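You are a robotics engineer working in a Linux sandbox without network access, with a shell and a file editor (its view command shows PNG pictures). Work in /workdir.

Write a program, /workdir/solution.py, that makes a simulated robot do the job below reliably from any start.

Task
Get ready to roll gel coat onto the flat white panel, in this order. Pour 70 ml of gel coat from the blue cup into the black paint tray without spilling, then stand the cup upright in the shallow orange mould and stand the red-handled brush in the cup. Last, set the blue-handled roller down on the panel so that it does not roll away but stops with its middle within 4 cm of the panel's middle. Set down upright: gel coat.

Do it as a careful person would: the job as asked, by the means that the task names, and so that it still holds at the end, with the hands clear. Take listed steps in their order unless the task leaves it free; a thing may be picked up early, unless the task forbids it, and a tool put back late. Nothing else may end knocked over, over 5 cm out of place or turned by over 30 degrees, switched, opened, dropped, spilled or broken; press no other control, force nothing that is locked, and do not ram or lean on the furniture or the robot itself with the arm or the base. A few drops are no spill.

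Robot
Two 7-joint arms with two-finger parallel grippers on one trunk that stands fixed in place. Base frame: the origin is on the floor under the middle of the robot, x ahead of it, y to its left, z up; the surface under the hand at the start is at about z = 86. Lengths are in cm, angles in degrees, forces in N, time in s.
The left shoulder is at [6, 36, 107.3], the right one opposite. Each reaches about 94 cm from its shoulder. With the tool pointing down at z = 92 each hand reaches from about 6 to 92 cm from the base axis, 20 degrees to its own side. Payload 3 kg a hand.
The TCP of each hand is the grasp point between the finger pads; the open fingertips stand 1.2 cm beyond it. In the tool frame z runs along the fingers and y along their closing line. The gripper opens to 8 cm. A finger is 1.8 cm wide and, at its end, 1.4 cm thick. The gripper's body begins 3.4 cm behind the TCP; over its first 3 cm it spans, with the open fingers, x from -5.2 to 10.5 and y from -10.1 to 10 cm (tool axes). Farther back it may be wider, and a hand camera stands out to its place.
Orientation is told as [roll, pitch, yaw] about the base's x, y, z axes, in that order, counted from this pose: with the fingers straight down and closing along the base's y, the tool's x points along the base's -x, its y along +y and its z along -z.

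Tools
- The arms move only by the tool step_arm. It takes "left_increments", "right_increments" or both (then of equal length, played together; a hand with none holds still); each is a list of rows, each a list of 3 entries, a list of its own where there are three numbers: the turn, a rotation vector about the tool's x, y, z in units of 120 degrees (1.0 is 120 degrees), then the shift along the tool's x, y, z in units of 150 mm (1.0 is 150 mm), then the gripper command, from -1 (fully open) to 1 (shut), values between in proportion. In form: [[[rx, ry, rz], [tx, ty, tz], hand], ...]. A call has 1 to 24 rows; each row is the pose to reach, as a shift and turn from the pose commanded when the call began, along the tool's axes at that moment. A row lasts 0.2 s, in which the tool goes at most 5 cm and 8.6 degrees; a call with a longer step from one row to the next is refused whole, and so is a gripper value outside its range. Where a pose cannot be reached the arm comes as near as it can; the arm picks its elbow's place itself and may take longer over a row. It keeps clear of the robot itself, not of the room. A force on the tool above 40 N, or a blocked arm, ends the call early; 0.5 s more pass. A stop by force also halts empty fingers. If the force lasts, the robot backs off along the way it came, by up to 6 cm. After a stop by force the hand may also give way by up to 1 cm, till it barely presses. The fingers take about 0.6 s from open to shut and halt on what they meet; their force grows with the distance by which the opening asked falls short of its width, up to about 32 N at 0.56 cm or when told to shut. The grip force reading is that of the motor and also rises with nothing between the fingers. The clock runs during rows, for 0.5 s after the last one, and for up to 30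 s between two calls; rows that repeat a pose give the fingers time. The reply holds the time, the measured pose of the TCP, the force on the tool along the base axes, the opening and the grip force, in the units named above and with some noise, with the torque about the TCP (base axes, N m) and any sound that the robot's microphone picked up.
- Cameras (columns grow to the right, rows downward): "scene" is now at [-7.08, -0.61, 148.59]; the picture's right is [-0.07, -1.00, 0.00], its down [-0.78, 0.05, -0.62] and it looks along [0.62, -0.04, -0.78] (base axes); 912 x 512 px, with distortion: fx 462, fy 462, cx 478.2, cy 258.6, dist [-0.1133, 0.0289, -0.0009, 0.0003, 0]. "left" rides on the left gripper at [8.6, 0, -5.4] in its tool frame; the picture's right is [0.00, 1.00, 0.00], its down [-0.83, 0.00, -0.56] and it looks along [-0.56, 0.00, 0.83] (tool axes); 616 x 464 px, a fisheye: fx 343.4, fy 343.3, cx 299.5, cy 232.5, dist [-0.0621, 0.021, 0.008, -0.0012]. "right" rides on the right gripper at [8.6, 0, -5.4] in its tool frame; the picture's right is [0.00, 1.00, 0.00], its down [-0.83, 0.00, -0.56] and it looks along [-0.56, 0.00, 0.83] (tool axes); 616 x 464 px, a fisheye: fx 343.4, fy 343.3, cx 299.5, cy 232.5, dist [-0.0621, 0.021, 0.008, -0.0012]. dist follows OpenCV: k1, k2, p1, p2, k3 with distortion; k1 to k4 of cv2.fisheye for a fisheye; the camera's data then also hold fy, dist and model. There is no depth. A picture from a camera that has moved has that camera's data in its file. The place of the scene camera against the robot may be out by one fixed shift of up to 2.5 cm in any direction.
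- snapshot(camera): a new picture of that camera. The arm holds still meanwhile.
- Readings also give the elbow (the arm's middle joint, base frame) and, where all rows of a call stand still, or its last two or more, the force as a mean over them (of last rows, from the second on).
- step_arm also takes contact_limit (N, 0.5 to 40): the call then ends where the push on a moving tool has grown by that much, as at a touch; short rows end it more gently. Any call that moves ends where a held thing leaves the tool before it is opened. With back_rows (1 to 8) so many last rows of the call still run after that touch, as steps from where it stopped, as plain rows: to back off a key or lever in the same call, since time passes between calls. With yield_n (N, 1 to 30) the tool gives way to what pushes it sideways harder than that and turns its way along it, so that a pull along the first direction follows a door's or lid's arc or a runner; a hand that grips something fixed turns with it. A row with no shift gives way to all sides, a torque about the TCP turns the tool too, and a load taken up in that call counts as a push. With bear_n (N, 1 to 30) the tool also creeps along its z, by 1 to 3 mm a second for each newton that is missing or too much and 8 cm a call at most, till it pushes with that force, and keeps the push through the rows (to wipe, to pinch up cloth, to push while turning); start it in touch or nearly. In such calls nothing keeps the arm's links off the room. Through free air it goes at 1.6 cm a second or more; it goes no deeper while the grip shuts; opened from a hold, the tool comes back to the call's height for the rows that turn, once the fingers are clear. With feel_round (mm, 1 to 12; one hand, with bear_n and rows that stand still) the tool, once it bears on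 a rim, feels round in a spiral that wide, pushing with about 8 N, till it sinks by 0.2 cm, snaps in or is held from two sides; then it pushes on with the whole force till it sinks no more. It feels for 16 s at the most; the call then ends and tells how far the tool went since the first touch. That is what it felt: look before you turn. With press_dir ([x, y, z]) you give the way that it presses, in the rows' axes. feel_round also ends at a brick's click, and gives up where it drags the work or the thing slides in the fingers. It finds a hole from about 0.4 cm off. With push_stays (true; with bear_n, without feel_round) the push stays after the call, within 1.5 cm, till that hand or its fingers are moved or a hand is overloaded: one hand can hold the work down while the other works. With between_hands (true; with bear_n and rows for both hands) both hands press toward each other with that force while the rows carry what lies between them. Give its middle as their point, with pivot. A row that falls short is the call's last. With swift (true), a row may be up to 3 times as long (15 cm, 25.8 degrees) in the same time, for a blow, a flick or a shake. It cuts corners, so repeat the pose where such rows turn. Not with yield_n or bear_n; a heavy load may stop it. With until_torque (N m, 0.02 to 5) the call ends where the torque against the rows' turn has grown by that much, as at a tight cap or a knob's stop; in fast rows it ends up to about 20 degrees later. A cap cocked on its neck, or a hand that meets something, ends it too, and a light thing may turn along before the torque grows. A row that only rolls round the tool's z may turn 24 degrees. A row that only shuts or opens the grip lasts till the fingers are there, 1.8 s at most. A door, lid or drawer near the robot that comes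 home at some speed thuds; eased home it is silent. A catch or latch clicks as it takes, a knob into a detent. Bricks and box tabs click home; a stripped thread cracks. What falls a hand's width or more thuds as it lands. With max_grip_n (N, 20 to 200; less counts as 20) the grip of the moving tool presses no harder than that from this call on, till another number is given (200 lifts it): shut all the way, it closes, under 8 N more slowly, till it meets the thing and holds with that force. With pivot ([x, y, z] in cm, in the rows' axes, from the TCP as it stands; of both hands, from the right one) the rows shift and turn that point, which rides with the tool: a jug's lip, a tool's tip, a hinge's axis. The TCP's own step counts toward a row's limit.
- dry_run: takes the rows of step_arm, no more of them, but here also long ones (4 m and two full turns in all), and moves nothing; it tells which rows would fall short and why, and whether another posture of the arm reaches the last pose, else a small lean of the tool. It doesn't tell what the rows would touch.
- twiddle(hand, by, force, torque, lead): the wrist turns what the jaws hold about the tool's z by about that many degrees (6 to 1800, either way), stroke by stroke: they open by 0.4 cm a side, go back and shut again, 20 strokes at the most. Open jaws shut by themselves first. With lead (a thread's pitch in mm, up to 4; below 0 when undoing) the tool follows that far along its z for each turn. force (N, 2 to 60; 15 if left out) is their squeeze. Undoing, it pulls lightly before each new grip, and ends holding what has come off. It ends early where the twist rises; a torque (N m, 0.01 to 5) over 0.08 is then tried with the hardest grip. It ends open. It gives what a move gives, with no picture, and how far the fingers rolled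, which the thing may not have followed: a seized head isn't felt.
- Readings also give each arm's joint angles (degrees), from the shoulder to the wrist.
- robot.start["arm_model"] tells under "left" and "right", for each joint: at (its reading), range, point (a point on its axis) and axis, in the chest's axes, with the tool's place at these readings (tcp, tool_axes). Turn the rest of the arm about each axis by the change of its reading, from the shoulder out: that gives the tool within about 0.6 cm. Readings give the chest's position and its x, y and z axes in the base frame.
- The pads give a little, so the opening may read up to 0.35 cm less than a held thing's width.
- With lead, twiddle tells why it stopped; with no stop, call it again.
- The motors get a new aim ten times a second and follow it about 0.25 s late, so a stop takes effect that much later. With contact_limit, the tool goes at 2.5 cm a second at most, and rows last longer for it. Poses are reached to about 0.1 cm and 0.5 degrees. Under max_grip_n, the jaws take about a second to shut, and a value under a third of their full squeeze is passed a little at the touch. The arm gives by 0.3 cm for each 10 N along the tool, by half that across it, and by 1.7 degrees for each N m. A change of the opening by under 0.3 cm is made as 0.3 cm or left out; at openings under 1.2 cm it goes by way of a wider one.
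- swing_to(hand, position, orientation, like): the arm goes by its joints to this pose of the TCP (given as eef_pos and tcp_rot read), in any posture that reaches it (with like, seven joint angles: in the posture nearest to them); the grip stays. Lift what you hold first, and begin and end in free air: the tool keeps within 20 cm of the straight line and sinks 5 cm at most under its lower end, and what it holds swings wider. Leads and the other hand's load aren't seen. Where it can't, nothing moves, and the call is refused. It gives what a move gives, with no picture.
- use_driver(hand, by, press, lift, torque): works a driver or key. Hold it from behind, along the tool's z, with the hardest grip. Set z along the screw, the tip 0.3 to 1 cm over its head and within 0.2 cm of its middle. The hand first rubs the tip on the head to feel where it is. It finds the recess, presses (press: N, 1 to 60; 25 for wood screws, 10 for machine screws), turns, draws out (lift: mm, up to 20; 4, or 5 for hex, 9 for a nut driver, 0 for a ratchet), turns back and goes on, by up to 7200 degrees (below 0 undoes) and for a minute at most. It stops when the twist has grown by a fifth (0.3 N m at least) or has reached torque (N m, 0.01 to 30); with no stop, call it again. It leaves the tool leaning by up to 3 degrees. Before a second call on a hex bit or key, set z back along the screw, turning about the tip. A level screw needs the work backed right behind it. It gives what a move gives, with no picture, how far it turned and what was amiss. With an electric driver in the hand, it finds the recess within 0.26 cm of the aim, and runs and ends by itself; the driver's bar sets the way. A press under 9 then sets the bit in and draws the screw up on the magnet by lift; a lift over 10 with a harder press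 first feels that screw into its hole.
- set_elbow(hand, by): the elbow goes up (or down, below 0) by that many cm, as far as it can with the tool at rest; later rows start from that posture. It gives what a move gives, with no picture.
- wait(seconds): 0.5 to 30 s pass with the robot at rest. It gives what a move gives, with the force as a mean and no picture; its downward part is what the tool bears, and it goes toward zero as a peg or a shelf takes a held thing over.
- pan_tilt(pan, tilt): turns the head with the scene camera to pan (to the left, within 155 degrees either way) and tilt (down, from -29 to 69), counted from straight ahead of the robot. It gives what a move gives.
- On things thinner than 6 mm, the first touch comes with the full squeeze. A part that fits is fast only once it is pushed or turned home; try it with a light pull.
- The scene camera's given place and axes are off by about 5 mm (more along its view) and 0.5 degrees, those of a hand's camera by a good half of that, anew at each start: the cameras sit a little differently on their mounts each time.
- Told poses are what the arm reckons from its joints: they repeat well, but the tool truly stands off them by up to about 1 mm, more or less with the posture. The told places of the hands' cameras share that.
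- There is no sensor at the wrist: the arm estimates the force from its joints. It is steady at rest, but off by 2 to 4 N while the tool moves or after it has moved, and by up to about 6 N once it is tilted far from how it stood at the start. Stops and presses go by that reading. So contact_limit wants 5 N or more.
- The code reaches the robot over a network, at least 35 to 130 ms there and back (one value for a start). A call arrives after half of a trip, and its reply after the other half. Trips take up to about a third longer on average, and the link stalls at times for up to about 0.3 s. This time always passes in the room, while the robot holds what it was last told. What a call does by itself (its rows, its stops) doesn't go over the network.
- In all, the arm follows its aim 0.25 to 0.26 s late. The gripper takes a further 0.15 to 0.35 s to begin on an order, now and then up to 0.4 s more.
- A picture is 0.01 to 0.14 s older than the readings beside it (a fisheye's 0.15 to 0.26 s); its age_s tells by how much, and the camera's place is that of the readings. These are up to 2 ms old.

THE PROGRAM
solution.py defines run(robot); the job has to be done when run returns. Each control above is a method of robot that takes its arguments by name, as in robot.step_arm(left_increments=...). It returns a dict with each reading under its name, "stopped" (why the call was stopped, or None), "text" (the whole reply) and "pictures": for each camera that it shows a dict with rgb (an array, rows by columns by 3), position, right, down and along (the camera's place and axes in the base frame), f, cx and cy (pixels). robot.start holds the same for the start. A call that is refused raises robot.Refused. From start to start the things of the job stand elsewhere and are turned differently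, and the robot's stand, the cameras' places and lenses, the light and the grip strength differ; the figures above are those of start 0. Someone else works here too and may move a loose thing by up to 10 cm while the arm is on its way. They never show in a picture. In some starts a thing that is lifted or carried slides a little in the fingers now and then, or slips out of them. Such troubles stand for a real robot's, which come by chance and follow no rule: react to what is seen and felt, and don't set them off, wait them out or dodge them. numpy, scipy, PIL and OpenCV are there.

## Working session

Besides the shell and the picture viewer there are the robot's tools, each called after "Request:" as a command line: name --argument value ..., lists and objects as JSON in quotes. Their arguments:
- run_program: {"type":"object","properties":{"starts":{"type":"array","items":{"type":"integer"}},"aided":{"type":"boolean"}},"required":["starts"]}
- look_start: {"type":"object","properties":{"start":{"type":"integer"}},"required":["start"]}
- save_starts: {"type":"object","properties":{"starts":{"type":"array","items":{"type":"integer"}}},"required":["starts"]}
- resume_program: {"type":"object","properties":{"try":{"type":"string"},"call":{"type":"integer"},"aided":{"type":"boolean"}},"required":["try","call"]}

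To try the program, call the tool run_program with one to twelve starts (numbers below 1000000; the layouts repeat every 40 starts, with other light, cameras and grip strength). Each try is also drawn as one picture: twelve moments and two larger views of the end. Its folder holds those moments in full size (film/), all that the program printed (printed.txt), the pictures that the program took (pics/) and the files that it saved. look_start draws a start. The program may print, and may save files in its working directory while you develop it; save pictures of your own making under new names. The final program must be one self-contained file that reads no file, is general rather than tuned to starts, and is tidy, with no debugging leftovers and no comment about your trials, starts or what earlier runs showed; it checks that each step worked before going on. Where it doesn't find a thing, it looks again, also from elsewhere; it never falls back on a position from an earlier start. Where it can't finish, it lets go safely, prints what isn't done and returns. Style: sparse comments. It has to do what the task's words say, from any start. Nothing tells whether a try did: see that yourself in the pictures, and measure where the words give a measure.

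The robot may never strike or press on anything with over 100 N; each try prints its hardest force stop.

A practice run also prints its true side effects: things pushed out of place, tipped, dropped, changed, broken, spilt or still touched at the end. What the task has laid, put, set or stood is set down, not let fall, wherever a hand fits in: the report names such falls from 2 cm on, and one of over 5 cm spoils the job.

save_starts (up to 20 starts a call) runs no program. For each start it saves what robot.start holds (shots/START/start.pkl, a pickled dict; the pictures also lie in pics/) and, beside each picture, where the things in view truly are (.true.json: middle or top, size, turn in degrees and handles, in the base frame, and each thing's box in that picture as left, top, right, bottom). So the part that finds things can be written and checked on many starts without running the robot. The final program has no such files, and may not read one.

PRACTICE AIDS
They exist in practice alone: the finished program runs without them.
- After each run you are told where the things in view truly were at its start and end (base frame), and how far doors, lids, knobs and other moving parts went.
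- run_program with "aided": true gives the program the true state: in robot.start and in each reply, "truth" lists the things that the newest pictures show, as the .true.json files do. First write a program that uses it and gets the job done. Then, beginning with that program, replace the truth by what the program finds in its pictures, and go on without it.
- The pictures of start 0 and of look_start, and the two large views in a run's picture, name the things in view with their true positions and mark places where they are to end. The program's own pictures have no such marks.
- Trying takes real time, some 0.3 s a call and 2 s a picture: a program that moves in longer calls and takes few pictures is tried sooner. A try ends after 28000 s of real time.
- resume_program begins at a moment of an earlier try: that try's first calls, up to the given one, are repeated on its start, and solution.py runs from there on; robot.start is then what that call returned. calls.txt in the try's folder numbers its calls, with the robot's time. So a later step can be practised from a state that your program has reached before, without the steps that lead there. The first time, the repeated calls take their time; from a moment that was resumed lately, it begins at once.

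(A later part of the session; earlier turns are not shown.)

```bash
cd /workdir; cat parts/p6_arm.py parts/p7_cell.py
```

```text
def grid(*ranges):
    return np.array(list(itertools.product(*ranges)), float)


# Points on the gripper's body, its camera and the wrist, in the tool frame.
BODY = np.r_[grid((-3.2, 0, 3.2), (-9.4, -7, -4.5, 0, 4.5, 7, 9.4), (-3.4,)),
             grid((-3.2, 3.2), (-10.1, 0, 10.1), (-4.2, -7, -10)),
             grid((-5.3,), (-2, 2), (-4.5,)), grid((7, 10.5), (-2.5, 2.5), (-4.3, -8)),
             grid((-4.5, 4.5), (-4.5, 4.5), (-12, -16))]
# The convex parts of what a hand may hold.
HULLS = {'cup': [np.r_[placed(CUP_RIM, np.zeros(4), 0), placed(0.8 * CUP_RIM, np.zeros(4), -10)]],
         'brush': [grid((-11, 11), (-2.6, 2.6), (0,))],
         'roller': [grid((-5.7, 6), (-1.3, 1.3), (0,)), grid((6, 14), (-0.4, 0.4), (0,)), grid((14, 20), (-6, 6), (0,))]}
AT_ZERO = np.diag([-1.0, 1.0, -1.0])
LENS, SIGHT = np.array([8.6, 0, -5.4]), unit(np.array([-0.46, 0, 0.89]))


def finger_points(opening):
    half = opening / 2
    return np.r_[grid((-0.9, 0.9), (-half - 1.4, half + 1.4), (1.2,)), grid((-1, 1), (-half - 2.4, half + 2.4), (-1.5,))]


def gap(points, boxes):
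    """Distance from points to the nearest box (x, y, yaw, half length, half width, top) on the bench."""
    least = np.full(points.shape[:-1], 99.0)
    for x, y, yaw, length, width, top in boxes:
        d = (points - [x, y, 0]) @ turn(UP, yaw)
        out = np.stack([abs(d[..., 0]) - length, abs(d[..., 1]) - width, d[..., 2] - top], -1)
        least = np.minimum(least, np.linalg.norm(np.maximum(out, 0), axis=-1) + np.minimum(out.max(-1), 0))
    return least


def line(a, b, step=4.0, spin=7.0):
    """Poses from a (left out) to b, at most step cm and spin degrees apart."""
    rotation = Rot.from_matrix(a[1].T @ b[1]).as_rotvec()
    n = int(np.ceil(max(1, np.linalg.norm(b[0] - a[0]) / step, between(a[1], b[1]) / spin)))
    return [(a[0] + (b[0] - a[0]) * s, a[1] @ Rot.from_rotvec(rotation * s).as_matrix()) for s in np.arange(1, n + 1) / n]


def split(paths):
    return (np.array([[pose[part] for pose in path] for path in paths]) for part in (0, 1))


class Arm:
    def __init__(self, cell, side):
        self.cell, self.robot, self.side = cell, cell.robot, side
        self.chain = Chain(self.robot.start, side)
        self.opening = 8.0
        self.mount = None
        self.load = None

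    def reading(self, key):
        return np.array(self.cell.state[f'{self.side}_{key}'], float)

    @property
    def p(self):
        return self.reading('eef_pos')

    @property
    def R(self):
        return Rot.from_euler('xyz', self.reading('tcp_rot'), degrees=True).as_matrix() @ AT_ZERO

    @property
    def width(self):
        return float(self.reading('gripper_width'))

    def held_parts(self):
        return [self.load.point + hull @ self.load.axes.T for hull in HULLS[self.load.name]] if self.load else []

    def sweep(self, places, axes):
        """Points on the hand and its load at each of these poses."""
        return np.asarray(places)[:, None] + np.concatenate([BODY, *self.held_parts()]) @ np.swapaxes(axes, 1, 2)

    def heed(self, reply):
        """Takes in the reply to a move; gives why the move was stopped, or None."""
        self.cell.state = reply
        if self.load and (self.width < 1.5 or 'left the tool' in (reply['stopped'] or '')):
            name, self.load = self.load.name, None
            raise Trouble(f'the {name} slipped out')
        return reply['stopped']

    def rows(self, poses):
        p, R, last, rows = self.p, self.R, np.zeros(3), []
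        for place, axes in poses:
            short = Rot.from_matrix(R.T @ axes).as_rotvec(degrees=True)
            last = min(short, short - 360 * unit(short + 1e-9), key=lambda v: np.linalg.norm(v - last))
            rows.append([(last / 120).tolist(), (R.T @ (place - p) / 15).tolist(), 1 - self.opening / 4])
        return {f'{self.side}_increments': rows}

    def play(self, poses, **options):
        """Runs through the poses; True if a touch that was asked for ended it early."""
        for i in range(0, len(poses), 22):
            part = poses[i:i + 22]
            stopped = self.heed(self.robot.step_arm(**self.rows(part), **options))
            if stopped and 'contact_limit' in options:
                return True
            if stopped:
                raise Trouble(stopped)
            if np.linalg.norm(self.p - part[-1][0]) > 1 or between(self.R, part[-1][1]) > 3:
                raise Short(f'the {self.side} arm fell short')
        return False

    def move(self, p, R=None, step=4.0, spin=7.0, **options):
        return self.play(line((self.p, self.R), (p, self.R if R is None else R), step, spin), **options)

    def rise(self, height):
        if self.p[2] < BENCH + height:
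            with suppress(Short):
                self.move(np.r_[self.p[:2], BENCH + height], step=1.5)

    def set_jaws(self, opening, **options):
        self.opening = opening
        self.play([(self.p, self.R)] * 6, **options)
        if self.width < opening - 0.8:
            raise Trouble(f'the {self.side} fingers do not open')

    def lower(self, p, R, slack=1.0):
        """Brings the load down onto what is under it, which it should meet at this pose."""
        for height, step in ((1.5, 0.5), (-slack, 0.12)):
            while self.p[2] > p[2] + height + 0.2:
                before = self.p[2]
                if not self.move(p + height * UP, R, step, contact_limit=6):
                    break
                if self.p[2] < p[2] + 0.4 or self.p[2] > before - 0.3:
                    return

    def polar(self, p, R, last_joint):
        """Bearing, distance and height from the shoulder, then the tool's angles from that bearing."""
        d = p - self.chain.shoulder
        az, lean, roll = tool_angles(R)
        near = 180 + self.chain.sense * last_joint
        return np.array([bearing(d), np.hypot(d[0], d[1]), p[2], near + wrap(az - bearing(d) - near), lean, roll])

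    def from_polar(self, x):
        return self.chain.shoulder * [1, 1, 0] + x[1] * heading(x[0]) + x[2] * UP, tool(x[0] + x[3], x[4], x[5])

    def above(self, x, height, easy):
        """The polar pose x raised to the height, and drawn toward the easy distance as far as the joints ask."""
        options = np.tile(x, (9, 1))
        options[:, 1], options[:, 2] = np.linspace(x[1], easy, 9), max(x[2], height)
        if options[0, 2] > x[2]:
            fine = self.strain([[self.from_polar(o)] for o in options])[0] < 3.4
            return options[fine.argmax() if fine.any() else 0]
        return options[0]

    def along(self, stations, step, spin):
        poses = []
        for s, t in zip(stations, stations[1:]):
            d = t - s
            length = np.linalg.norm([np.radians(d[0]) * max(s[1], t[1]), d[1], d[2]])
            n = int(np.ceil(max(length / step, (abs(d[0] + d[3]) + np.hypot(d[4], d[5])) / spin) - 1e-3))
            poses += [self.from_polar(s + d * k / n) for k in range(1, n + 1)]
        return poses or [self.from_polar(stations[-1])]

    def route(self, p, R, height, step, spin):
        """Up to the height, round at a distance that is easy and clear, out and down to the pose."""
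        q = self.chain.posture(p, R)
        a, b = self.polar(self.p, self.R, self.reading('joint angles')[6]), self.polar(p, R, q[6])
        middle = np.clip((a[1] + b[1]) / 2, 50, 58)
        up, down = self.above(a, height, middle), self.above(b, height, middle)
        detours = [[np.r_[end[0], easy, end[2:]] for end in (up, down)] for easy in (middle, 50, 45)]
        for detour in [[]] * int(abs(a - b)[3:].max() < 30) + detours:
            poses = self.along([a, up, *detour, down, b], step, spin)
            room = gap(self.sweep(*zip(*poses)), self.cell.obstacles()).min(1)
            if room.min() > min(2, room[0], room[-1]) - 0.5:
                break
        return poses

    def reaches(self, poses):
        try:
            return not any('fall short' in key for key in self.robot.dry_run(**self.rows(poses)))
        except self.robot.Refused:
            return False

    def go(self, paths, costs, height=108.0, step=4.0, spin=7.0):
        """Travels to the start of the cheapest path that a dry run passes, and tells which that is."""
        self.straighten()
        order = [k for k in np.argsort(costs + self.cell.whim(len(costs))) if costs[k] < np.inf]
        for k in order[:5] + order[5::1 + len(order) // 16]:
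            route = self.route(*paths[k][0], height, step, spin)
            if self.reaches(route[::-(1 + len(route) // 18)][::-1] + list(paths[k][1:])):
                for leg in np.array_split(np.arange(len(route)), 1 + len(route) // 15):
                    self.play([route[i] for i in leg])
                    self.straighten()
                return k
        raise Trouble(f'the {self.side} arm has no way there')

    def retreat(self, pose, height, step=4.0, spin=7.0):
        """Travels to a pose, if need be after a wide swing of the joints high above the bench."""
        try:
            self.go([[pose]], [0], height, step, spin)
        except Trouble:
            self.rise(36)
            self.straighten(10 if self.load and self.load.name == 'cup' else np.inf)
            self.go([[pose]], [0], height, step, spin)

    def strain(self, paths):
        """For each path a cost that grows near a joint's end or a straight wrist; and where the forearm goes."""
        P, A = split(paths)
        q, cost, forearm = self.chain.seed(P[:, 0], A[:, 0]), 0, []
        for k in range(P.shape[1]):
            q, miss = self.chain.solve(q, P[:, k], A[:, k], 10 if k else 25)
            margin = self.chain.margin(q)
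            here = 30 / (margin + 1) + 1.2 * ramp(q[:, 5], 30, 5)
            cost = np.maximum(cost, np.where((miss < 0.15) & (margin > 2), here, np.inf))
            forearm.append(self.chain.forward(q)[2][:, 3:5])
        return cost, np.concatenate(forearm, 1)

    def rate(self, paths, *handled, opening=8.0):
        """A cost for each path: low with room at the joints and round the hand, infinite if it won't do."""
        (cost, forearm), (P, A) = self.strain(paths), split(paths)
        body, tips = ((P[:, :, None] + points @ A.swapaxes(2, 3)).reshape(len(P), -1, 3)
                      for points in (BODY, finger_points(opening)))
        room, leeway = (np.minimum(gap(np.concatenate([body, tips], 1), boxes).min(1), gap(forearm, boxes).min(1) - 7)
                        for boxes in (self.cell.boxes(*handled), self.cell.obstacles()))
        other_arm = np.linalg.norm((body - self.chain.shoulder * [1, -1, 1])[..., :2], axis=-1).min(1) - 14.5
        room = np.min([room, other_arm, body[..., 2].min(1) - BENCH, forearm[..., 2].min(1) - BENCH - 9], 0)
        cost += np.maximum(2 / room.clip(0.3), 2 / leeway.clip(1) + 2 * (1 - leeway).clip(0))
        return np.where((room > 0.3) & (leeway > -7), cost, np.inf)

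    def around(self, place, step):
        """Bearings for the hand's camera side at a place that the last joint allows, and their turn from the shoulder's."""
        turns = 180 + self.chain.sense * np.arange(-180.0, 95, step)
        return bearing(place - self.chain.shoulder) + turns, turns

    def stage(self, play):
        """A posture on the way to the plain one such that a swing there moves the hand by less than the play, or None."""
        p, R, q = self.p, self.R, self.reading('joint angles')
        plain = self.chain.posture(p, R)
        if abs(q - plain).max() > 20:
            for aim in (plain, *(self.chain.solve(q[None], p[None], R[None], rounds)[0][0] for rounds in (16, 9, 5, 4))):
                swept = self.sweep(*self.chain.forward(np.linspace(q, aim, 7))[:2])
                if abs(aim - q).max() > 6 and np.linalg.norm(swept - np.linspace(swept[0], swept[-1], 7), axis=-1).max() < play:
                    return aim
        return None

    def straighten(self, play=1.2):
        """Swings back to the plain posture, from which the joints drift as the hand moves about."""
        pose = {'position': self.p.tolist(), 'orientation': self.reading('tcp_rot').tolist()}
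        with suppress(self.robot.Refused):
            for _ in range(4):
                aim = self.stage(play)
                if aim is None or self.heed(self.robot.swing_to(hand=self.side, like=aim.tolist(), **pose)):
                    break

    def park(self):
        """Out to the side and clear of the head's view."""
        outward = np.sign(self.chain.shoulder[1])
        p, R = np.array([32, 68 * outward, 126]), tool(180 + 30 * outward, 0)
        if np.linalg.norm(self.p - p) > 2:
            self.retreat((p, R), 114)
        self.straighten(np.inf)

    def snapshot(self, rest=0.5):
        self.cell.state = self.robot.wait(seconds=rest)
        picture = Picture(self.robot.snapshot(camera=self.side)['pictures'][self.side])
        return picture if self.mount is None else picture.remounted(self.mount)

    def look(self):
        """A picture from the hand, with the fingers and what they hold left out."""
        picture, half = self.snapshot(), self.width / 2
        finger = np.r_[grid((-1, 1), (half, half + 1.5), (1.2, -0.8)), grid((-1.3, 1.3), (half + 0.5, half + 3.6), (-3.4,))]
        for part in (finger, finger * [1, -1, 1], *self.held_parts()):
            picture = picture.without(self.p + part @ self.R.T, 10)
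        return picture

    def view(self, target, distance, slant=27.0, turn_by=180.0):
        """A picture of the target, as nearly from above and turned as wished as reach and room allow."""
        azs, turns = self.around(target, 15)
        options = grid(range(len(azs)), (-20, -5, 10, 20, 27, 35, 45))
        index, leans = options[:, 0].astype(int), options[:, 1]
        paths = [[(target - R @ (distance * SIGHT + LENS), R)] for R in map(tool, azs[index], leans)]
        self.go(paths, self.rate(paths) + 0.012 * abs(turns[index] - turn_by) + 0.08 * abs(leans - slant))
        self.straighten(8)
        return self.look()

    def calibrate(self, place):
        """Finds how the camera sits on the hand from three views of the bench there; gives these views."""
        place, sense = np.r_[place[:2], BENCH], self.chain.sense
        aside = np.cross(UP, unit((place - self.chain.shoulder) * [1, 1, 0])) * sense
        pictures = [self.view(place + shift * aside, distance, slant, 180 + sense * j7)
                    for shift, distance, slant, j7 in ((7, 40, 10, 40), (-6, 38, 0, -30), (3, 31, 30, -110))]
        self.mount = camera_mount(pictures, place)
        return pictures if self.mount is None else [picture.remounted(self.mount) for picture in pictures]


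# Half length, half width and height of the room that a thing takes, and how far that lies ahead of its pose.
BULK = {'cup': (3.7, 3.7, 10, 0), 'cup in mould': (3.7, 3.7, 10, 0), 'tray': (17, 14, 6.5, 0), 'mould': (13.8, 10.8, 2.6, 0),
        'panel': (7.5, 10, 1.2, 0), 'brush': (11, 2.6, 1.7, 0), 'roller': (13, 5.8, 2.5, 7),
        'brush in cup': (6, 6, 23, 0)}
ENOUGH = {'cup': 0.65, 'cup in mould': 0.65, 'tray': 0.55, 'mould': 0.5, 'panel': 0.68, 'brush': 0.72, 'roller': 0.72}
BENCH_MIDDLE, BENCH_HALF = np.array([58, -5, BENCH]), (42, 72)


def box(name, pose):
    length, width, height, ahead = BULK[name]
    return (*(pose[:2] + ahead * heading(pose[3])[:2]), pose[3], length, width, pose[2] + height)


def footprint(name, pose):
    length, width, _, ahead = BULK[name]
    return placed(grid(ahead + np.linspace(-length, length, 7), (-width, 0, width)), pose, 0.5)


def within(place, pose, length, width):
    return (abs((place[:3] - pose[:3]) @ turn(UP, pose[3]))[:2] <= (length, width)).all()


class Cell:
    """The two arms and what is known of the things on the bench."""

    def __init__(self, robot):
        self.robot, self.state = robot, robot.start
        self.arms = Arm(self, 'left'), Arm(self, 'right')
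        self.things = {}
        self.clutter = []
        self.failures, self.random = 0, np.random.default_rng(1)

    def whim(self, count):
        """Added to costs, so that a new attempt goes about it differently."""
        return 0.5 * self.failures * self.random.random(count)

    def nearest_arm(self, place):
        return min(self.arms, key=lambda arm: np.linalg.norm(place - arm.chain.shoulder))

    def arm_for(self, *names):
        places = [self.things[name][:3] for name in names if name in self.things]
        return self.nearest_arm(np.mean(places or [BENCH_MIDDLE], axis=0))

    def use(self, arm):
        for other in self.arms:
            if other is not arm:
                other.park()
        return arm

    def boxes(self, *skip):
        return [box(name, pose) for name, pose in self.things.items() if name not in skip]

    def obstacles(self):
        """Room that is best kept out of: cartons, and the back of the bench with its tall things."""
        back = [(self.things[name][0] + behind + 20, self.things[name][1], 0, 20, half, top)
                for name, behind, half, top in (('panel', 12, 38, 126), ('mould', 15, 28, 101)) if name in self.things]
        return back + self.clutter

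    def note_cartons(self, pictures, place):
        """Whatever near a place is brown at the height of a carton's flap in every picture that shows it is an obstacle."""
        spots = np.pad(grid(*[np.arange(-24, 25, 2)] * 2), ((0, 0), (0, 1))) + [*place[:2], BENCH + 11]
        brown, seen = np.moveaxis([picture.sample('brown', spots[None]) for picture in pictures], 1, 0)[:, :, 0] > 0.5
        spots = spots[(brown & seen).any(0) & ~(seen & ~brown).any(0)]
        spots = spots[np.argsort(np.linalg.norm(spots - place[:3], axis=1))[:50]]
        self.clutter = [(x, y, 0, 1.2, 1.2, BENCH + 16) for x, y, _ in spots]

    def head_picture(self):
        return Picture(self.robot.snapshot(camera='scene')['pictures']['scene'])

    def survey(self, pictures):
        """Rough places of the things, from the head."""
        for name in ('cup', 'tray', 'mould', 'panel', 'brush', 'roller'):
            fits = [search(picture, name, BENCH_MIDDLE, BENCH_HALF, 6)[0] for picture in pictures]
            support, pose = max(fits, key=lambda fit: fit[0])
            if support > 0.8 * ENOUGH[name]:
                self.things[name] = pose
                if name == 'tray':
                    hull = np.r_[placed(TRAY_RIM, pose, 6.5), placed(0.9 * TRAY_RIM, pose, 0)]
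                    pictures = [picture.without(hull, 2) for picture in pictures]

    def guesses(self, name):
        """Where a thing was last seen, then where the head sees its like, then all along the bench."""
        if name in self.things:
            yield from [self.things.pop(name)[:3]] * 2
        usual_pan, usual_tilt = self.robot.start['head pan, tilt']
        for pan, tilt in ((0, 48), (30, 55), (-35, 55)):
            self.use(None)
            self.state = self.robot.pan_tilt(pan=pan, tilt=tilt)
            picture = self.head_picture()
            self.state = self.robot.pan_tilt(pan=usual_pan, tilt=usual_tilt)
            for support, pose in search(picture, name, BENCH_MIDDLE, BENCH_HALF, 6)[:2]:
                if support > 0.8 * ENOUGH[name]:
                    yield pose[:3]
        yield from grid((42, 65), (35, 5, -25, -50), (BENCH,))

    def foot(self, name, place):
        """The height of what a thing at that place rests on."""
        if name == 'roller' and 'panel' in self.things and within(place, self.things['panel'], 10, 12.5):
            return BENCH + 1.2
        return BENCH + 0.6 * (name == 'cup in mould')

    def spot(self, picture, name, place):
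        """The thing's pose in a hand's picture, or None."""
        for support, pose in search(picture, name, np.r_[place[:2], self.foot(name, place)], 18, 5):
            if support < ENOUGH[name]:
                break
            if name in ('tray', 'roller'):
                mark, contrast = (ribs, 1.5) if name == 'tray' else (wire, 4)
                ahead, behind = mark(picture, pose), mark(picture, pose + [0, 0, 0, 180])
                if not (ahead > contrast * behind or behind > contrast * ahead):
                    continue
                pose[3] += 180 * (behind > ahead)
            pose[2] = self.foot(name, pose)
            again, refit = fit_outline(picture, name, pose)
            return refit if again > support - 0.1 else pose
        return None

    def locate(self, name, arm):
        """Measures a thing with the hand's camera, and looks elsewhere if it isn't there."""
        for count, place in enumerate(self.guesses(name)):
            arm = self.use(arm if count < 2 else self.nearest_arm(place))
            try:
                pictures = arm.calibrate(place) if arm.mount is None else []
                distance = (38 if name in ('tray', 'mould') else 31) + 7 * (count > 0)
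                turn_by = 180 - 70 * arm.chain.sense * (1 - count % 2)
                pictures.append(arm.view(np.r_[place[:2], BENCH + BULK[name][2]], distance, 27, turn_by))
            except Trouble:
                continue
            pose = self.spot(pictures[-1], name, place)
            if pose is not None:
                self.things[name] = pose
                return pictures
        raise Lost(f'the {name} was not found')

    def follow(self, name, picture, least=0.5):
        """Finds a known thing again in a closer picture; True if it is about where it was."""
        old = self.things[name]
        support, pose = fit_outline(picture, name, old)
        other = search(picture, name, old[:3], 12, 3, old[3])[0]
        if other[0] > max(support + 0.08, 0.45):
            support, pose = other
        if support < least:
            raise Trouble(f'the {name} is no longer where it was')
        self.things[name] = pose
        return np.linalg.norm(pose[:2] - old[:2]) < 1.6 and abs(pose[3] - old[3]) < 6
```

```bash
cd /workdir; head -c 29000 parts/p8_job.py
```

```text
AMOUNT = 70.0
# How far along the tray the middle of its well lies; the ribs are on the other side.
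WELL = -9.7
# The gel is thick and stops running some degrees of tilt past the brim; till that lead is measured, a low one is taken.
LOW_LEAD = 1.6
# Grips on a lying handle: how far along it, the hand's turn from it, its lean and its roll.
BRUSH_GRIPS = grid((-3.8,), (0,), (12, 20, 25, 30, 38), (0,))
ROLLER_GRIPS = grid((3.6, 1), (0, 180), (-15, 0, 15, 30), (0, -10, 10))
JAWS = 4.6


class Grip:
    """A point and the axes of a held thing, in the frame of the hand."""

    def __init__(self, hand, point, axes):
        self.point, self.axes = (point - hand[0]) @ hand[1], hand[1].T @ axes

    def at(self, point, axes):
        """The hand's pose that puts the thing so."""
        R = axes @ self.axes.T
        return point - R @ self.point, R


class Load(Grip):
    """The thing that an arm holds, and the way back to where it was taken."""

    def __init__(self, arm, name, point, axes, back):
        super().__init__((arm.p, arm.R), point, axes)
        self.arm, self.name, self.back = arm, name, back

    def set(self, point, axes):
        super().__init__((self.arm.p, self.arm.R), point, axes)

    def now(self):
        return self.arm.p + self.arm.R @ self.point, self.arm.R @ self.axes


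def tipped(az, tilt):
    return Rot.from_euler('ZY', [az, tilt], degrees=True).as_matrix()


def cup_path(cup, az):
    """From behind the cup to a grip just under its rim, and up."""
    p, R = cup[:3] + 8.6 * UP - 0.17 * heading(az), tool(az, 35)
    return [(p + shift, R) for shift in (4 * UP - 5 * heading(az), -5 * heading(az), 0 * UP, 10 * UP)]


def pouring(grip, spot, az, tilt):
    """The hand's pose that has the cup's lip over the spot, as low as the tray allows."""
    lip = np.r_[spot[:2], BENCH + max(8.3 + 10 * np.cos(np.radians(tilt)), 11.5)]
    return grip.at(lip - RIM * tipped(az, tilt)[:, 0], tipped(az, tilt))


def handle_path(thing, along, side, lean, roll):
    """From above a lying handle to a grip on it, and up."""
    R = tool(thing[3] + side, lean, roll)
    p = thing[:3] + along * heading(thing[3]) + (0.15 - (finger_points(JAWS) @ R.T)[:, 2].min()) * UP
    return [(p + height * UP, R) for height in (14, 3, 0, 7)]


def standing_brush(tip, az):
    return tip + 11.1 * UP, tipped(az, 90)


class Job(Cell):
    def __init__(self, robot):
        super().__init__(robot)
        self.filled, self.lead = None, LOW_LEAD
        self.done = set()

    def pick(self, name, arm, make_path, options, costs):
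        """Takes a thing by the best option, looking again on the way in; False if the thing had been moved meanwhile."""
        cup = name == 'cup'
        if self.use(arm).mount is None:
            arm.calibrate(self.things[name])
        arm.set_jaws(8 if cup else JAWS)
        option = options[arm.go([make_path(self.things[name], *option) for option in options], costs)]
        for stage in (1, 2):
            if not self.follow(name, arm.look()):
                arm.rise(20)
                return False
            path = make_path(self.things[name], *option)
            if stage == 1:
                arm.move(*path[1], step=2)
        arm.move(path[2][0] + (path[1][0] - path[2][0]) * 0.9, path[2][1], step=1)
        if arm.move(*path[2], step=0.5, contact_limit=8) and np.linalg.norm(arm.p - path[2][0]) > 0.5:
            raise Trouble(f'the fingers met something at the {name}')
        if cup and not self.follow(name, arm.look(), 0.3):
            raise Trouble('the cup is not between the fingers')
        arm.set_jaws(0, max_grip_n=30 if cup else 200)
        if not (6.3 < arm.width < 7.7 if cup else 1.7 < arm.width < 3.2):
            raise Trouble(f'the grip on the {name} is wrong')
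        pose = self.things[name]
        point, axes = (pose[:3] + 10 * UP, tipped(option[0], 0)) if cup else (pose[:3] + UP, tipped(pose[3], 0))
        arm.load = Load(arm, name, point, axes, [path[3], (arm.p, arm.R), path[1]])
        arm.move(*path[3], step=1)
        if arm.width < 1.5:
            raise Trouble(f'the {name} slipped out')
        return True

    def release(self, arm, away, opening=8.0):
        arm.load = None
        arm.set_jaws(opening)
        arm.move(away, step=1)

    def cup_grips(self, arm):
        """Bearings from which the hand may take the cup, and their costs."""
        cup = self.things['cup']
        azs, turns = arm.around(cup[:3], 10)
        return azs[:, None], arm.rate([cup_path(cup, az) for az in azs], 'cup') + 0.01 * abs(turns - 180 + 90 * arm.chain.sense)

    def take_cup(self, arm):
        for _ in range(4):
            if self.pick('cup', arm, cup_path, *self.cup_grips(arm)):
                return self.gauge(arm, 0)
        raise Trouble('the cup keeps moving')

    def gauge(self, arm, play=3.0):
        """Measures the cup in the hand; its axis is taken over only if it is off by more than the play."""
        rim, axes = arm.load.now()
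        gauge = Gauge(arm.snapshot(1.5), rim, axes[:, 2])
        gauge.slid = False
        if gauge.sure:
            swing = Rot.align_vectors([gauge.axis], [axes[:, 2]])[0]
            gauge.slid = np.degrees(swing.magnitude()) > play
            arm.load.set(gauge.rim, swing.as_matrix() @ axes if gauge.slid else axes)
        if gauge.slid:
            self.lead = LOW_LEAD
        return gauge

    def pourings(self, arm, grip):
        """Spots in the tray's well with a bearing to pour in, their paths and their costs."""
        tray = self.things['tray']
        azs, turns = arm.around(tray[:3], 15)
        options = grid((WELL,), (-6, -3, 0, 3, 6), range(len(azs)))
        spots, index = placed(options[:, :2], tray, 0), options[:, 2].astype(int)
        aims = list(zip(spots, azs[index]))
        paths = [[pouring(grip, *aim, tilt) for tilt in (0, 30, 60, 86)] for aim in aims]
        overhang = gap(spots - 9 * heading(azs[index]), [(*tray[[0, 1, 3]], 14, 11, 99)]).clip(0)
        twist = abs(turns[index] - 180 + 90 * arm.chain.sense)
        return aims, paths, arm.rate(paths, 'cup') + 0.005 * twist + 0.15 * abs(options[:, 1]) + 0.3 * overhang

    def over_tray(self, arm):
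        """Brings the cup over the tray's well; gives the spot to pour on and the bearing to pour in."""
        for _ in range(4):
            aims, paths, costs = self.pourings(arm, arm.load)
            k = arm.go(paths, costs, BENCH + 18.8, 2.0, 5.0)
            if self.follow('tray', arm.look(), 0.35):
                return aims[k]
        raise Trouble('the tray keeps moving')

    def dry_spot(self, arm, az, tilt):
        """A place for the cup's lip at which the camera has the tray's dry ribs behind the cup, or None."""
        tray = self.things['tray']
        spots = placed(grid((6, 9, 12), range(-16, 17, 4)), tray, 0) + 11 * heading(az)
        paths = [[pouring(arm.load, spot, az, t) for t in (0, tilt)] for spot in spots]
        costs = arm.rate(paths, 'cup') + 0.1 * np.linalg.norm(spots - tray[:3], axis=1)
        return next((spots[k] for k in np.argsort(costs)[:8] if costs[k] < 7 and arm.reaches(paths[k])), None)

    def read_level(self, arm, spot, az):
        """What is in the cup, from pictures in which the light falls differently, and whether the cup has slid."""
        gauges = []
        for turn_by in (0, 45, 22, -45, -22, -70, 0):
            dry = self.dry_spot(arm, az + turn_by, 0)
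            if dry is None and turn_by:
                continue
            arm.move(*pouring(arm.load, spot if dry is None else dry, az + turn_by, 0), step=1.5, spin=4)
            gauges.append(self.gauge(arm))
            best = sorted((gauge for gauge in gauges if gauge.sure), key=lambda gauge: -gauge.support)[:3]
            if len(best) > 1 and best[1].support > 120 and abs(best[0].amount - best[1].amount) < 1.5:
                del best[2:]
                break
        if not best:
            raise Trouble('the level in the cup cannot be read')
        return np.median([gauge.amount for gauge in best]), any(gauge.slid for gauge in gauges)

    def tip(self, arm, spot, az, amount, keep):
        """Tilts the cup till it should hold no more than it is to keep, and back; gives the greatest tilt."""
        brim = brim_tilt(amount)
        check = min(45, brim - 12)
        dry = self.dry_spot(arm, az, check)
        dry = spot if dry is None else dry
        arm.move(*pouring(arm.load, dry, az, 0), step=1.5, spin=4)
        arm.play([pouring(arm.load, dry, az, tilt) for tilt in np.linspace(0, check, 13)[1:]])
        self.gauge(arm, 3.5)
        arm.move(*pouring(arm.load, spot, az, check), step=1.2, spin=3)
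        top = brim_tilt(keep) + self.lead
        rise = np.r_[np.linspace(check, brim - 2, 10), np.linspace(brim - 2, top, 11)[1:]]
        arm.play([pouring(arm.load, spot, az, tilt) for tilt in rise])
        self.state = self.robot.wait(seconds=8)
        arm.play([pouring(arm.load, spot, az, tilt) for tilt in np.linspace(top, 0, 20)[1:]])
        return top

    def pour(self):
        arm = self.arm_for('cup', 'mould')
        for name in ('mould', 'tray', 'cup'):
            self.locate(name, arm)
        grip = Grip(cup_path(np.zeros(4), 0)[2], 10 * UP, np.eye(3))
        costs = [self.cup_grips(other)[1].min() + self.pourings(other, grip)[2].min() + 5 * (other is not arm)
                 for other in self.arms]
        arm = self.arms[(costs + 3 * self.whim(2)).argmin()]
        self.take_cup(arm)
        spot, az = self.over_tray(arm)
        amount, _ = self.read_level(arm, spot, az)
        self.filled = self.filled or amount
        keep = self.filled - AMOUNT
        for _ in range(8):
            if amount < keep + 2:
                print(f'Poured {self.filled - amount:.0f} ml.')
                return
            top = self.tip(arm, spot, az, amount, keep)
            before, (amount, slid) = amount, self.read_level(arm, spot, az)
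            if not slid:
                self.lead = min(top - brim_tilt(amount), self.lead + 3) + (0.12 if amount < before - 1 else 0.5)
        raise Trouble(f'only {self.filled - amount:.0f} ml came out')

    def stand_cup(self):
        arm = next((arm for arm in self.arms if arm.load), self.arm_for('cup', 'mould'))
        if arm.load is None:
            if 'cup in mould' in self.things:
                self.things['cup'] = self.things.pop('cup in mould')
            for name in ('mould', 'cup'):
                self.locate(name, arm)
            self.take_cup(arm)

        def path_in(az):
            p, R = arm.load.at(self.things['mould'][:3] + 10.6 * UP, tipped(az, 0))
            back = -heading(az)
            return [(p + shift, R) for shift in (14 * UP + 9 * back, 4 * UP, 0 * UP, 5 * back, 5 * back + 7 * UP)]

        for _ in range(4):
            azs, turns = arm.around(self.things['mould'][:3], 10)
            paths = [path_in(az) for az in azs]
            costs = arm.rate(paths, 'cup') + 0.01 * abs(turns - 180 + 90 * arm.chain.sense)
            az = azs[arm.go(paths, costs, BENCH + 18.8, 2.0, 5.0)]
            self.gauge(arm)
            if self.follow('mould', arm.look(), 0.4):
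                arm.move(*path_in(az)[1], step=1.5)
                if self.follow('mould', arm.look(), 0.3):
                    break
        else:
            raise Trouble('the mould keeps moving')
        path = path_in(az)
        arm.lower(*path[2])
        if arm.p[2] > path[2][0][2] + 1.5:
            raise Trouble('the cup met something over the mould')
        self.things['cup'] = np.r_[arm.load.now()[0][:2], BENCH, 0]
        self.release(arm, arm.p - 5 * heading(az))
        arm.move(*path[4], step=2)
        self.things['cup in mould'] = self.things.pop('cup') + [0, 0, 0.6, 0]
        self.follow('cup in mould', arm.look(), 0.65)
        self.check_cup()

    def check_cup(self):
        if not within(self.things['cup in mould'], self.things['mould'], 7.4, 4.4):
            self.done.discard(self.stand_cup)
            raise Trouble('the cup is not on the floor of the mould')

    def grip_costs(self, name, poses, grips):
        """By arm, pose of the thing and grip: the cost of taking it or laying it down so."""
        paths = [handle_path(pose, *grip) for pose in poses for grip in grips]
        return np.array([arm.rate(paths, name, 'panel', opening=JAWS).reshape(len(poses), -1) for arm in self.arms])

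    def pick_handle(self, name, grips, costs):
        """Picks with the arm whose costs are lowest; gives that arm, or None if the thing had been moved."""
        k = (costs.min(1) + [arm.mount is None for arm in self.arms] + self.whim(2)).argmin()
        return self.arms[k] if self.pick(name, self.arms[k], handle_path, grips, costs[k]) else None

    def take_handle(self, name, grips, onward):
        """Takes the brush or the roller, given what each arm and grip will cost afterwards."""
        shifted = False
        for _ in range(6):
            costs = self.grip_costs(name, [self.things[name]], grips)[:, 0] + onward
            if costs.min() > 11 - self.failures and not shifted:
                shifted = self.shift(name, grips, onward, costs.min())
            elif arm := self.pick_handle(name, grips, costs):
                return arm
        raise Trouble(f'the {name} keeps moving')

    def shift(self, name, grips, onward, limit):
        """Lays a thing that lies awkwardly in a handier place nearby, if there is one; False if it had been moved meanwhile."""
        pose, boxes = self.things[name], self.boxes(name) + self.obstacles()
        places = pose + grid((0, 5, 10, 15), np.sign(pose[1]) * np.array([6, -2, -10, -18]), (0,), range(-135, 181, 45))
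        spans = np.array([footprint(name, place) for place in places])
        places = np.r_[[pose], places[(gap(spans, boxes).min(1) > 2) & (spans[..., 0].min(1) > pose[0] - 3)]]
        any_grips = grid(grips[:1, 0], (0, 180), (-20, 0, 20, 38), (0,))
        first = self.grip_costs(name, places, any_grips)
        later = (self.grip_costs(name, places, grips) + onward[:, None]).min((0, 2))
        later[later > limit - 3] = np.inf
        costs = first[:, 0] + (first + later[:, None]).min(1)
        if costs.min() > 2 * limit + 3 or costs.min() == np.inf:
            return True
        arm = self.pick_handle(name, any_grips, costs)
        if arm:
            k, rest = self.carry(arm, places, later)
            self.lay(arm, rest, places[k])
        return bool(arm)

    def carry(self, arm, places, costs):
        """Brings the held brush or roller over the best of the places; gives which, and the hand's pose there."""
        rests = [arm.load.at(place[:3] + UP, tipped(place[3], 0)) for place in places]
        paths = [[(p + 11 * UP, R), (p, R)] for p, R in rests]
        k = arm.go(paths, arm.rate(paths, arm.load.name, 'panel', opening=JAWS) + costs, BENCH + 19, 3.0, 5.0)
        return k, rests[k]

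    def lay(self, arm, rest, place):
        """Sets the held brush or roller down and sees where it comes to rest; gives that picture."""
        name = arm.load.name
        self.things[name] = place
        arm.lower(*rest, 0.5)
        self.release(arm, arm.p + 9 * UP, JAWS)
        self.state = self.robot.wait(seconds=3)
        return self.locate(name, arm)[-1]

    def insertions(self, arm, grip, cup):
        """Bearings from which the hand may stand the brush in the cup, with their paths and costs."""
        azs, turns = arm.around(cup[:3], 15)
        paths = [[grip.at(*standing_brush(cup[:3] + height * UP, az)) for height in (13, 0.3)] for az in azs]
        for path, az in zip(paths, azs):
            path.append((path[1][0] + 7 * heading(az) + 2 * UP, path[1][1]))
        return azs, paths, arm.rate(paths, 'brush', 'cup in mould') + 0.008 * abs(turns - 180)

    def cup_from_head(self):
        """Where the head sees the cup in the mould, or None."""
        support, pose = search(self.head_picture(), 'cup in mould', self.things['cup in mould'][:3], 16, 3)[0]
        return pose if support > 0.6 else None

    def stand_brush(self):
        self.locate('cup in mould', self.arm_for('cup in mould'))
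        self.check_cup()
        self.locate('brush', self.arm_for('brush'))
        self.use(None)
        cup, seen = self.things['cup in mould'], self.cup_from_head()
        grips = [Grip(handle_path(np.zeros(4), *grip)[2], UP, np.eye(3)) for grip in BRUSH_GRIPS]
        onward = [[self.insertions(arm, grip, cup)[2].min() for grip in grips] for arm in self.arms]
        arm = self.take_handle('brush', BRUSH_GRIPS, onward + 0.1 * abs(BRUSH_GRIPS[:, 2] - 25))
        azs, paths, costs = self.insertions(arm, arm.load, cup)
        az = azs[arm.go(paths, costs, paths[0][0][0][2], 3.0, 6.0)]
        for height in (13, 10.8):
            arm.load.set(*(held_brush(arm.snapshot(), *arm.load.now()) or arm.load.now()))
            now = self.cup_from_head()
            if seen is not None and now is not None and np.linalg.norm((now - seen)[:2]) > 2.5:
                raise Trouble('the cup has been moved')
            arm.move(*arm.load.at(*standing_brush(cup[:3] + (height - 2.2) * UP, az)), step=0.5, spin=2, contact_limit=6)
        p, R = arm.load.at(*standing_brush(cup[:3] + 0.25 * UP, az))
        arm.lower(p, R, 1.2)
        if arm.p[2] > p[2] + 2.5:
            raise Trouble('the brush does not go into the cup')
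        self.release(arm, arm.p + 7 * heading(az) + 2 * UP)
        del self.things['brush']
        picture = arm.look()
        arm.move(arm.p + 16 * UP)
        arm.park()
        if not any(brush_in_cup(view, cup) for view in (picture, self.head_picture())):
            raise Trouble('the brush does not stand in the cup')
        self.things['brush in cup'] = cup

    def lays(self):
        """Poses of the roller slantwise on the panel with its drum well on it."""
        panel = self.things['panel']
        yaws = panel[3] + 90 + np.array([35, -35, 145, -145, 20, -20, 160, -160])
        return np.c_[panel[:3] - 9 * heading(yaws) + 1.2 * UP, yaws], np.repeat([0.0, 1.5], 4)

    def lay_roller(self):
        arm = self.arm_for('roller')
        pictures = self.locate('roller', arm)
        if len(pictures) < 2:
            pictures.append(arm.view(self.things['roller'][:3], 40, 0))
        self.note_cartons(pictures, self.things['roller'])
        self.locate('panel', self.arm_for('roller', 'panel'))
        places, costs = self.lays()
        onward = (self.grip_costs('roller', places, ROLLER_GRIPS) + costs[:, None]).min(1)
        arm = self.take_handle('roller', ROLLER_GRIPS, onward + abs(ROLLER_GRIPS - [3.6, 0, 15, 0]) @ [0.5, 0.003, 0.03, 0.15])
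        for _ in range(4):
            places, costs = self.lays()
            k, rest = self.carry(arm, places, costs)
            if self.follow('panel', arm.look(), 0.2):
                break
        else:
            raise Trouble('the panel keeps moving')
        self.follow('panel', self.lay(arm, rest, places[k]), 0.3)
        roller, panel = self.things['roller'], self.things['panel']
        if np.linalg.norm((roller[:3] + 7 * heading(roller[3]) - panel[:3])[:2]) > 3.2:
            raise Trouble('the roller lies too far from the middle of the panel')

    def put_back(self, arm):
        """Sets down what a hand still holds where it was taken, or else where it is, and takes the hand away."""
        self.state, load = self.robot.wait(seconds=1), arm.load
        if load and arm.width > 1.5:
            above, rest, away = load.back
            try:
                if load.name == 'cup':
                    rim, axes = load.now()
                    upright = tipped(bearing(np.cross(axes[:, 1], UP)), 0)
                    arm.move(*load.at(np.r_[rim[:2], max(rim[2], BENCH + 20)], upright), step=1.5, spin=4)
                else:
                    arm.rise(29)
                arm.go([[above]], [0], BENCH + 20, 2.0, 5.0)
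            except Trouble:
                rest, away = (np.r_[arm.p[:2], rest[0][2]], arm.R), (arm.p, arm.R)
            arm.lower(*rest)
            self.release(arm, away[0], 8 if load.name == 'cup' else JAWS)
        arm.load = None
        if arm.opening == 0 and arm.width > 0.3:
            arm.set_jaws(min(8, arm.width + 2.5))
        arm.rise(20)
        arm.set_jaws(8)

    def work(self):
        steps = {self.pour: 'pour the gel coat', self.stand_cup: 'stand the cup in the mould',
                 self.stand_brush: 'stand the brush in the cup', self.lay_roller: 'lay the roller on the panel'}
        troubles = (Trouble, self.robot.Refused)
        reason, upset = None, False
        while len(self.done) < len(steps) and self.failures < 9:
            try:
                if upset:
                    for arm in self.arms:
                        self.put_back(arm)
                        arm.park()
                if not self.things:
                    self.use(None)
                    self.survey([Picture(self.robot.start['pictures']['scene']), self.head_picture()])
                step = next(step for step in steps if step not in self.done)
                step()
                self.done.add(step)
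                upset = False
            except troubles as why:
                self.failures += 5 if isinstance(why, Lost) else 1
                reason, upset = why, True
        for arm in self.arms:
            with suppress(*troubles):
                self.put_back(arm)
            with suppress(*troubles):
                arm.park()
        left = [words for step, words in steps.items() if step not in self.done]
        print(f'Not done: {"; ".join(left)} ({reason}).' if left else 'All done.')


def run(robot):
    Job(robot).work()
```

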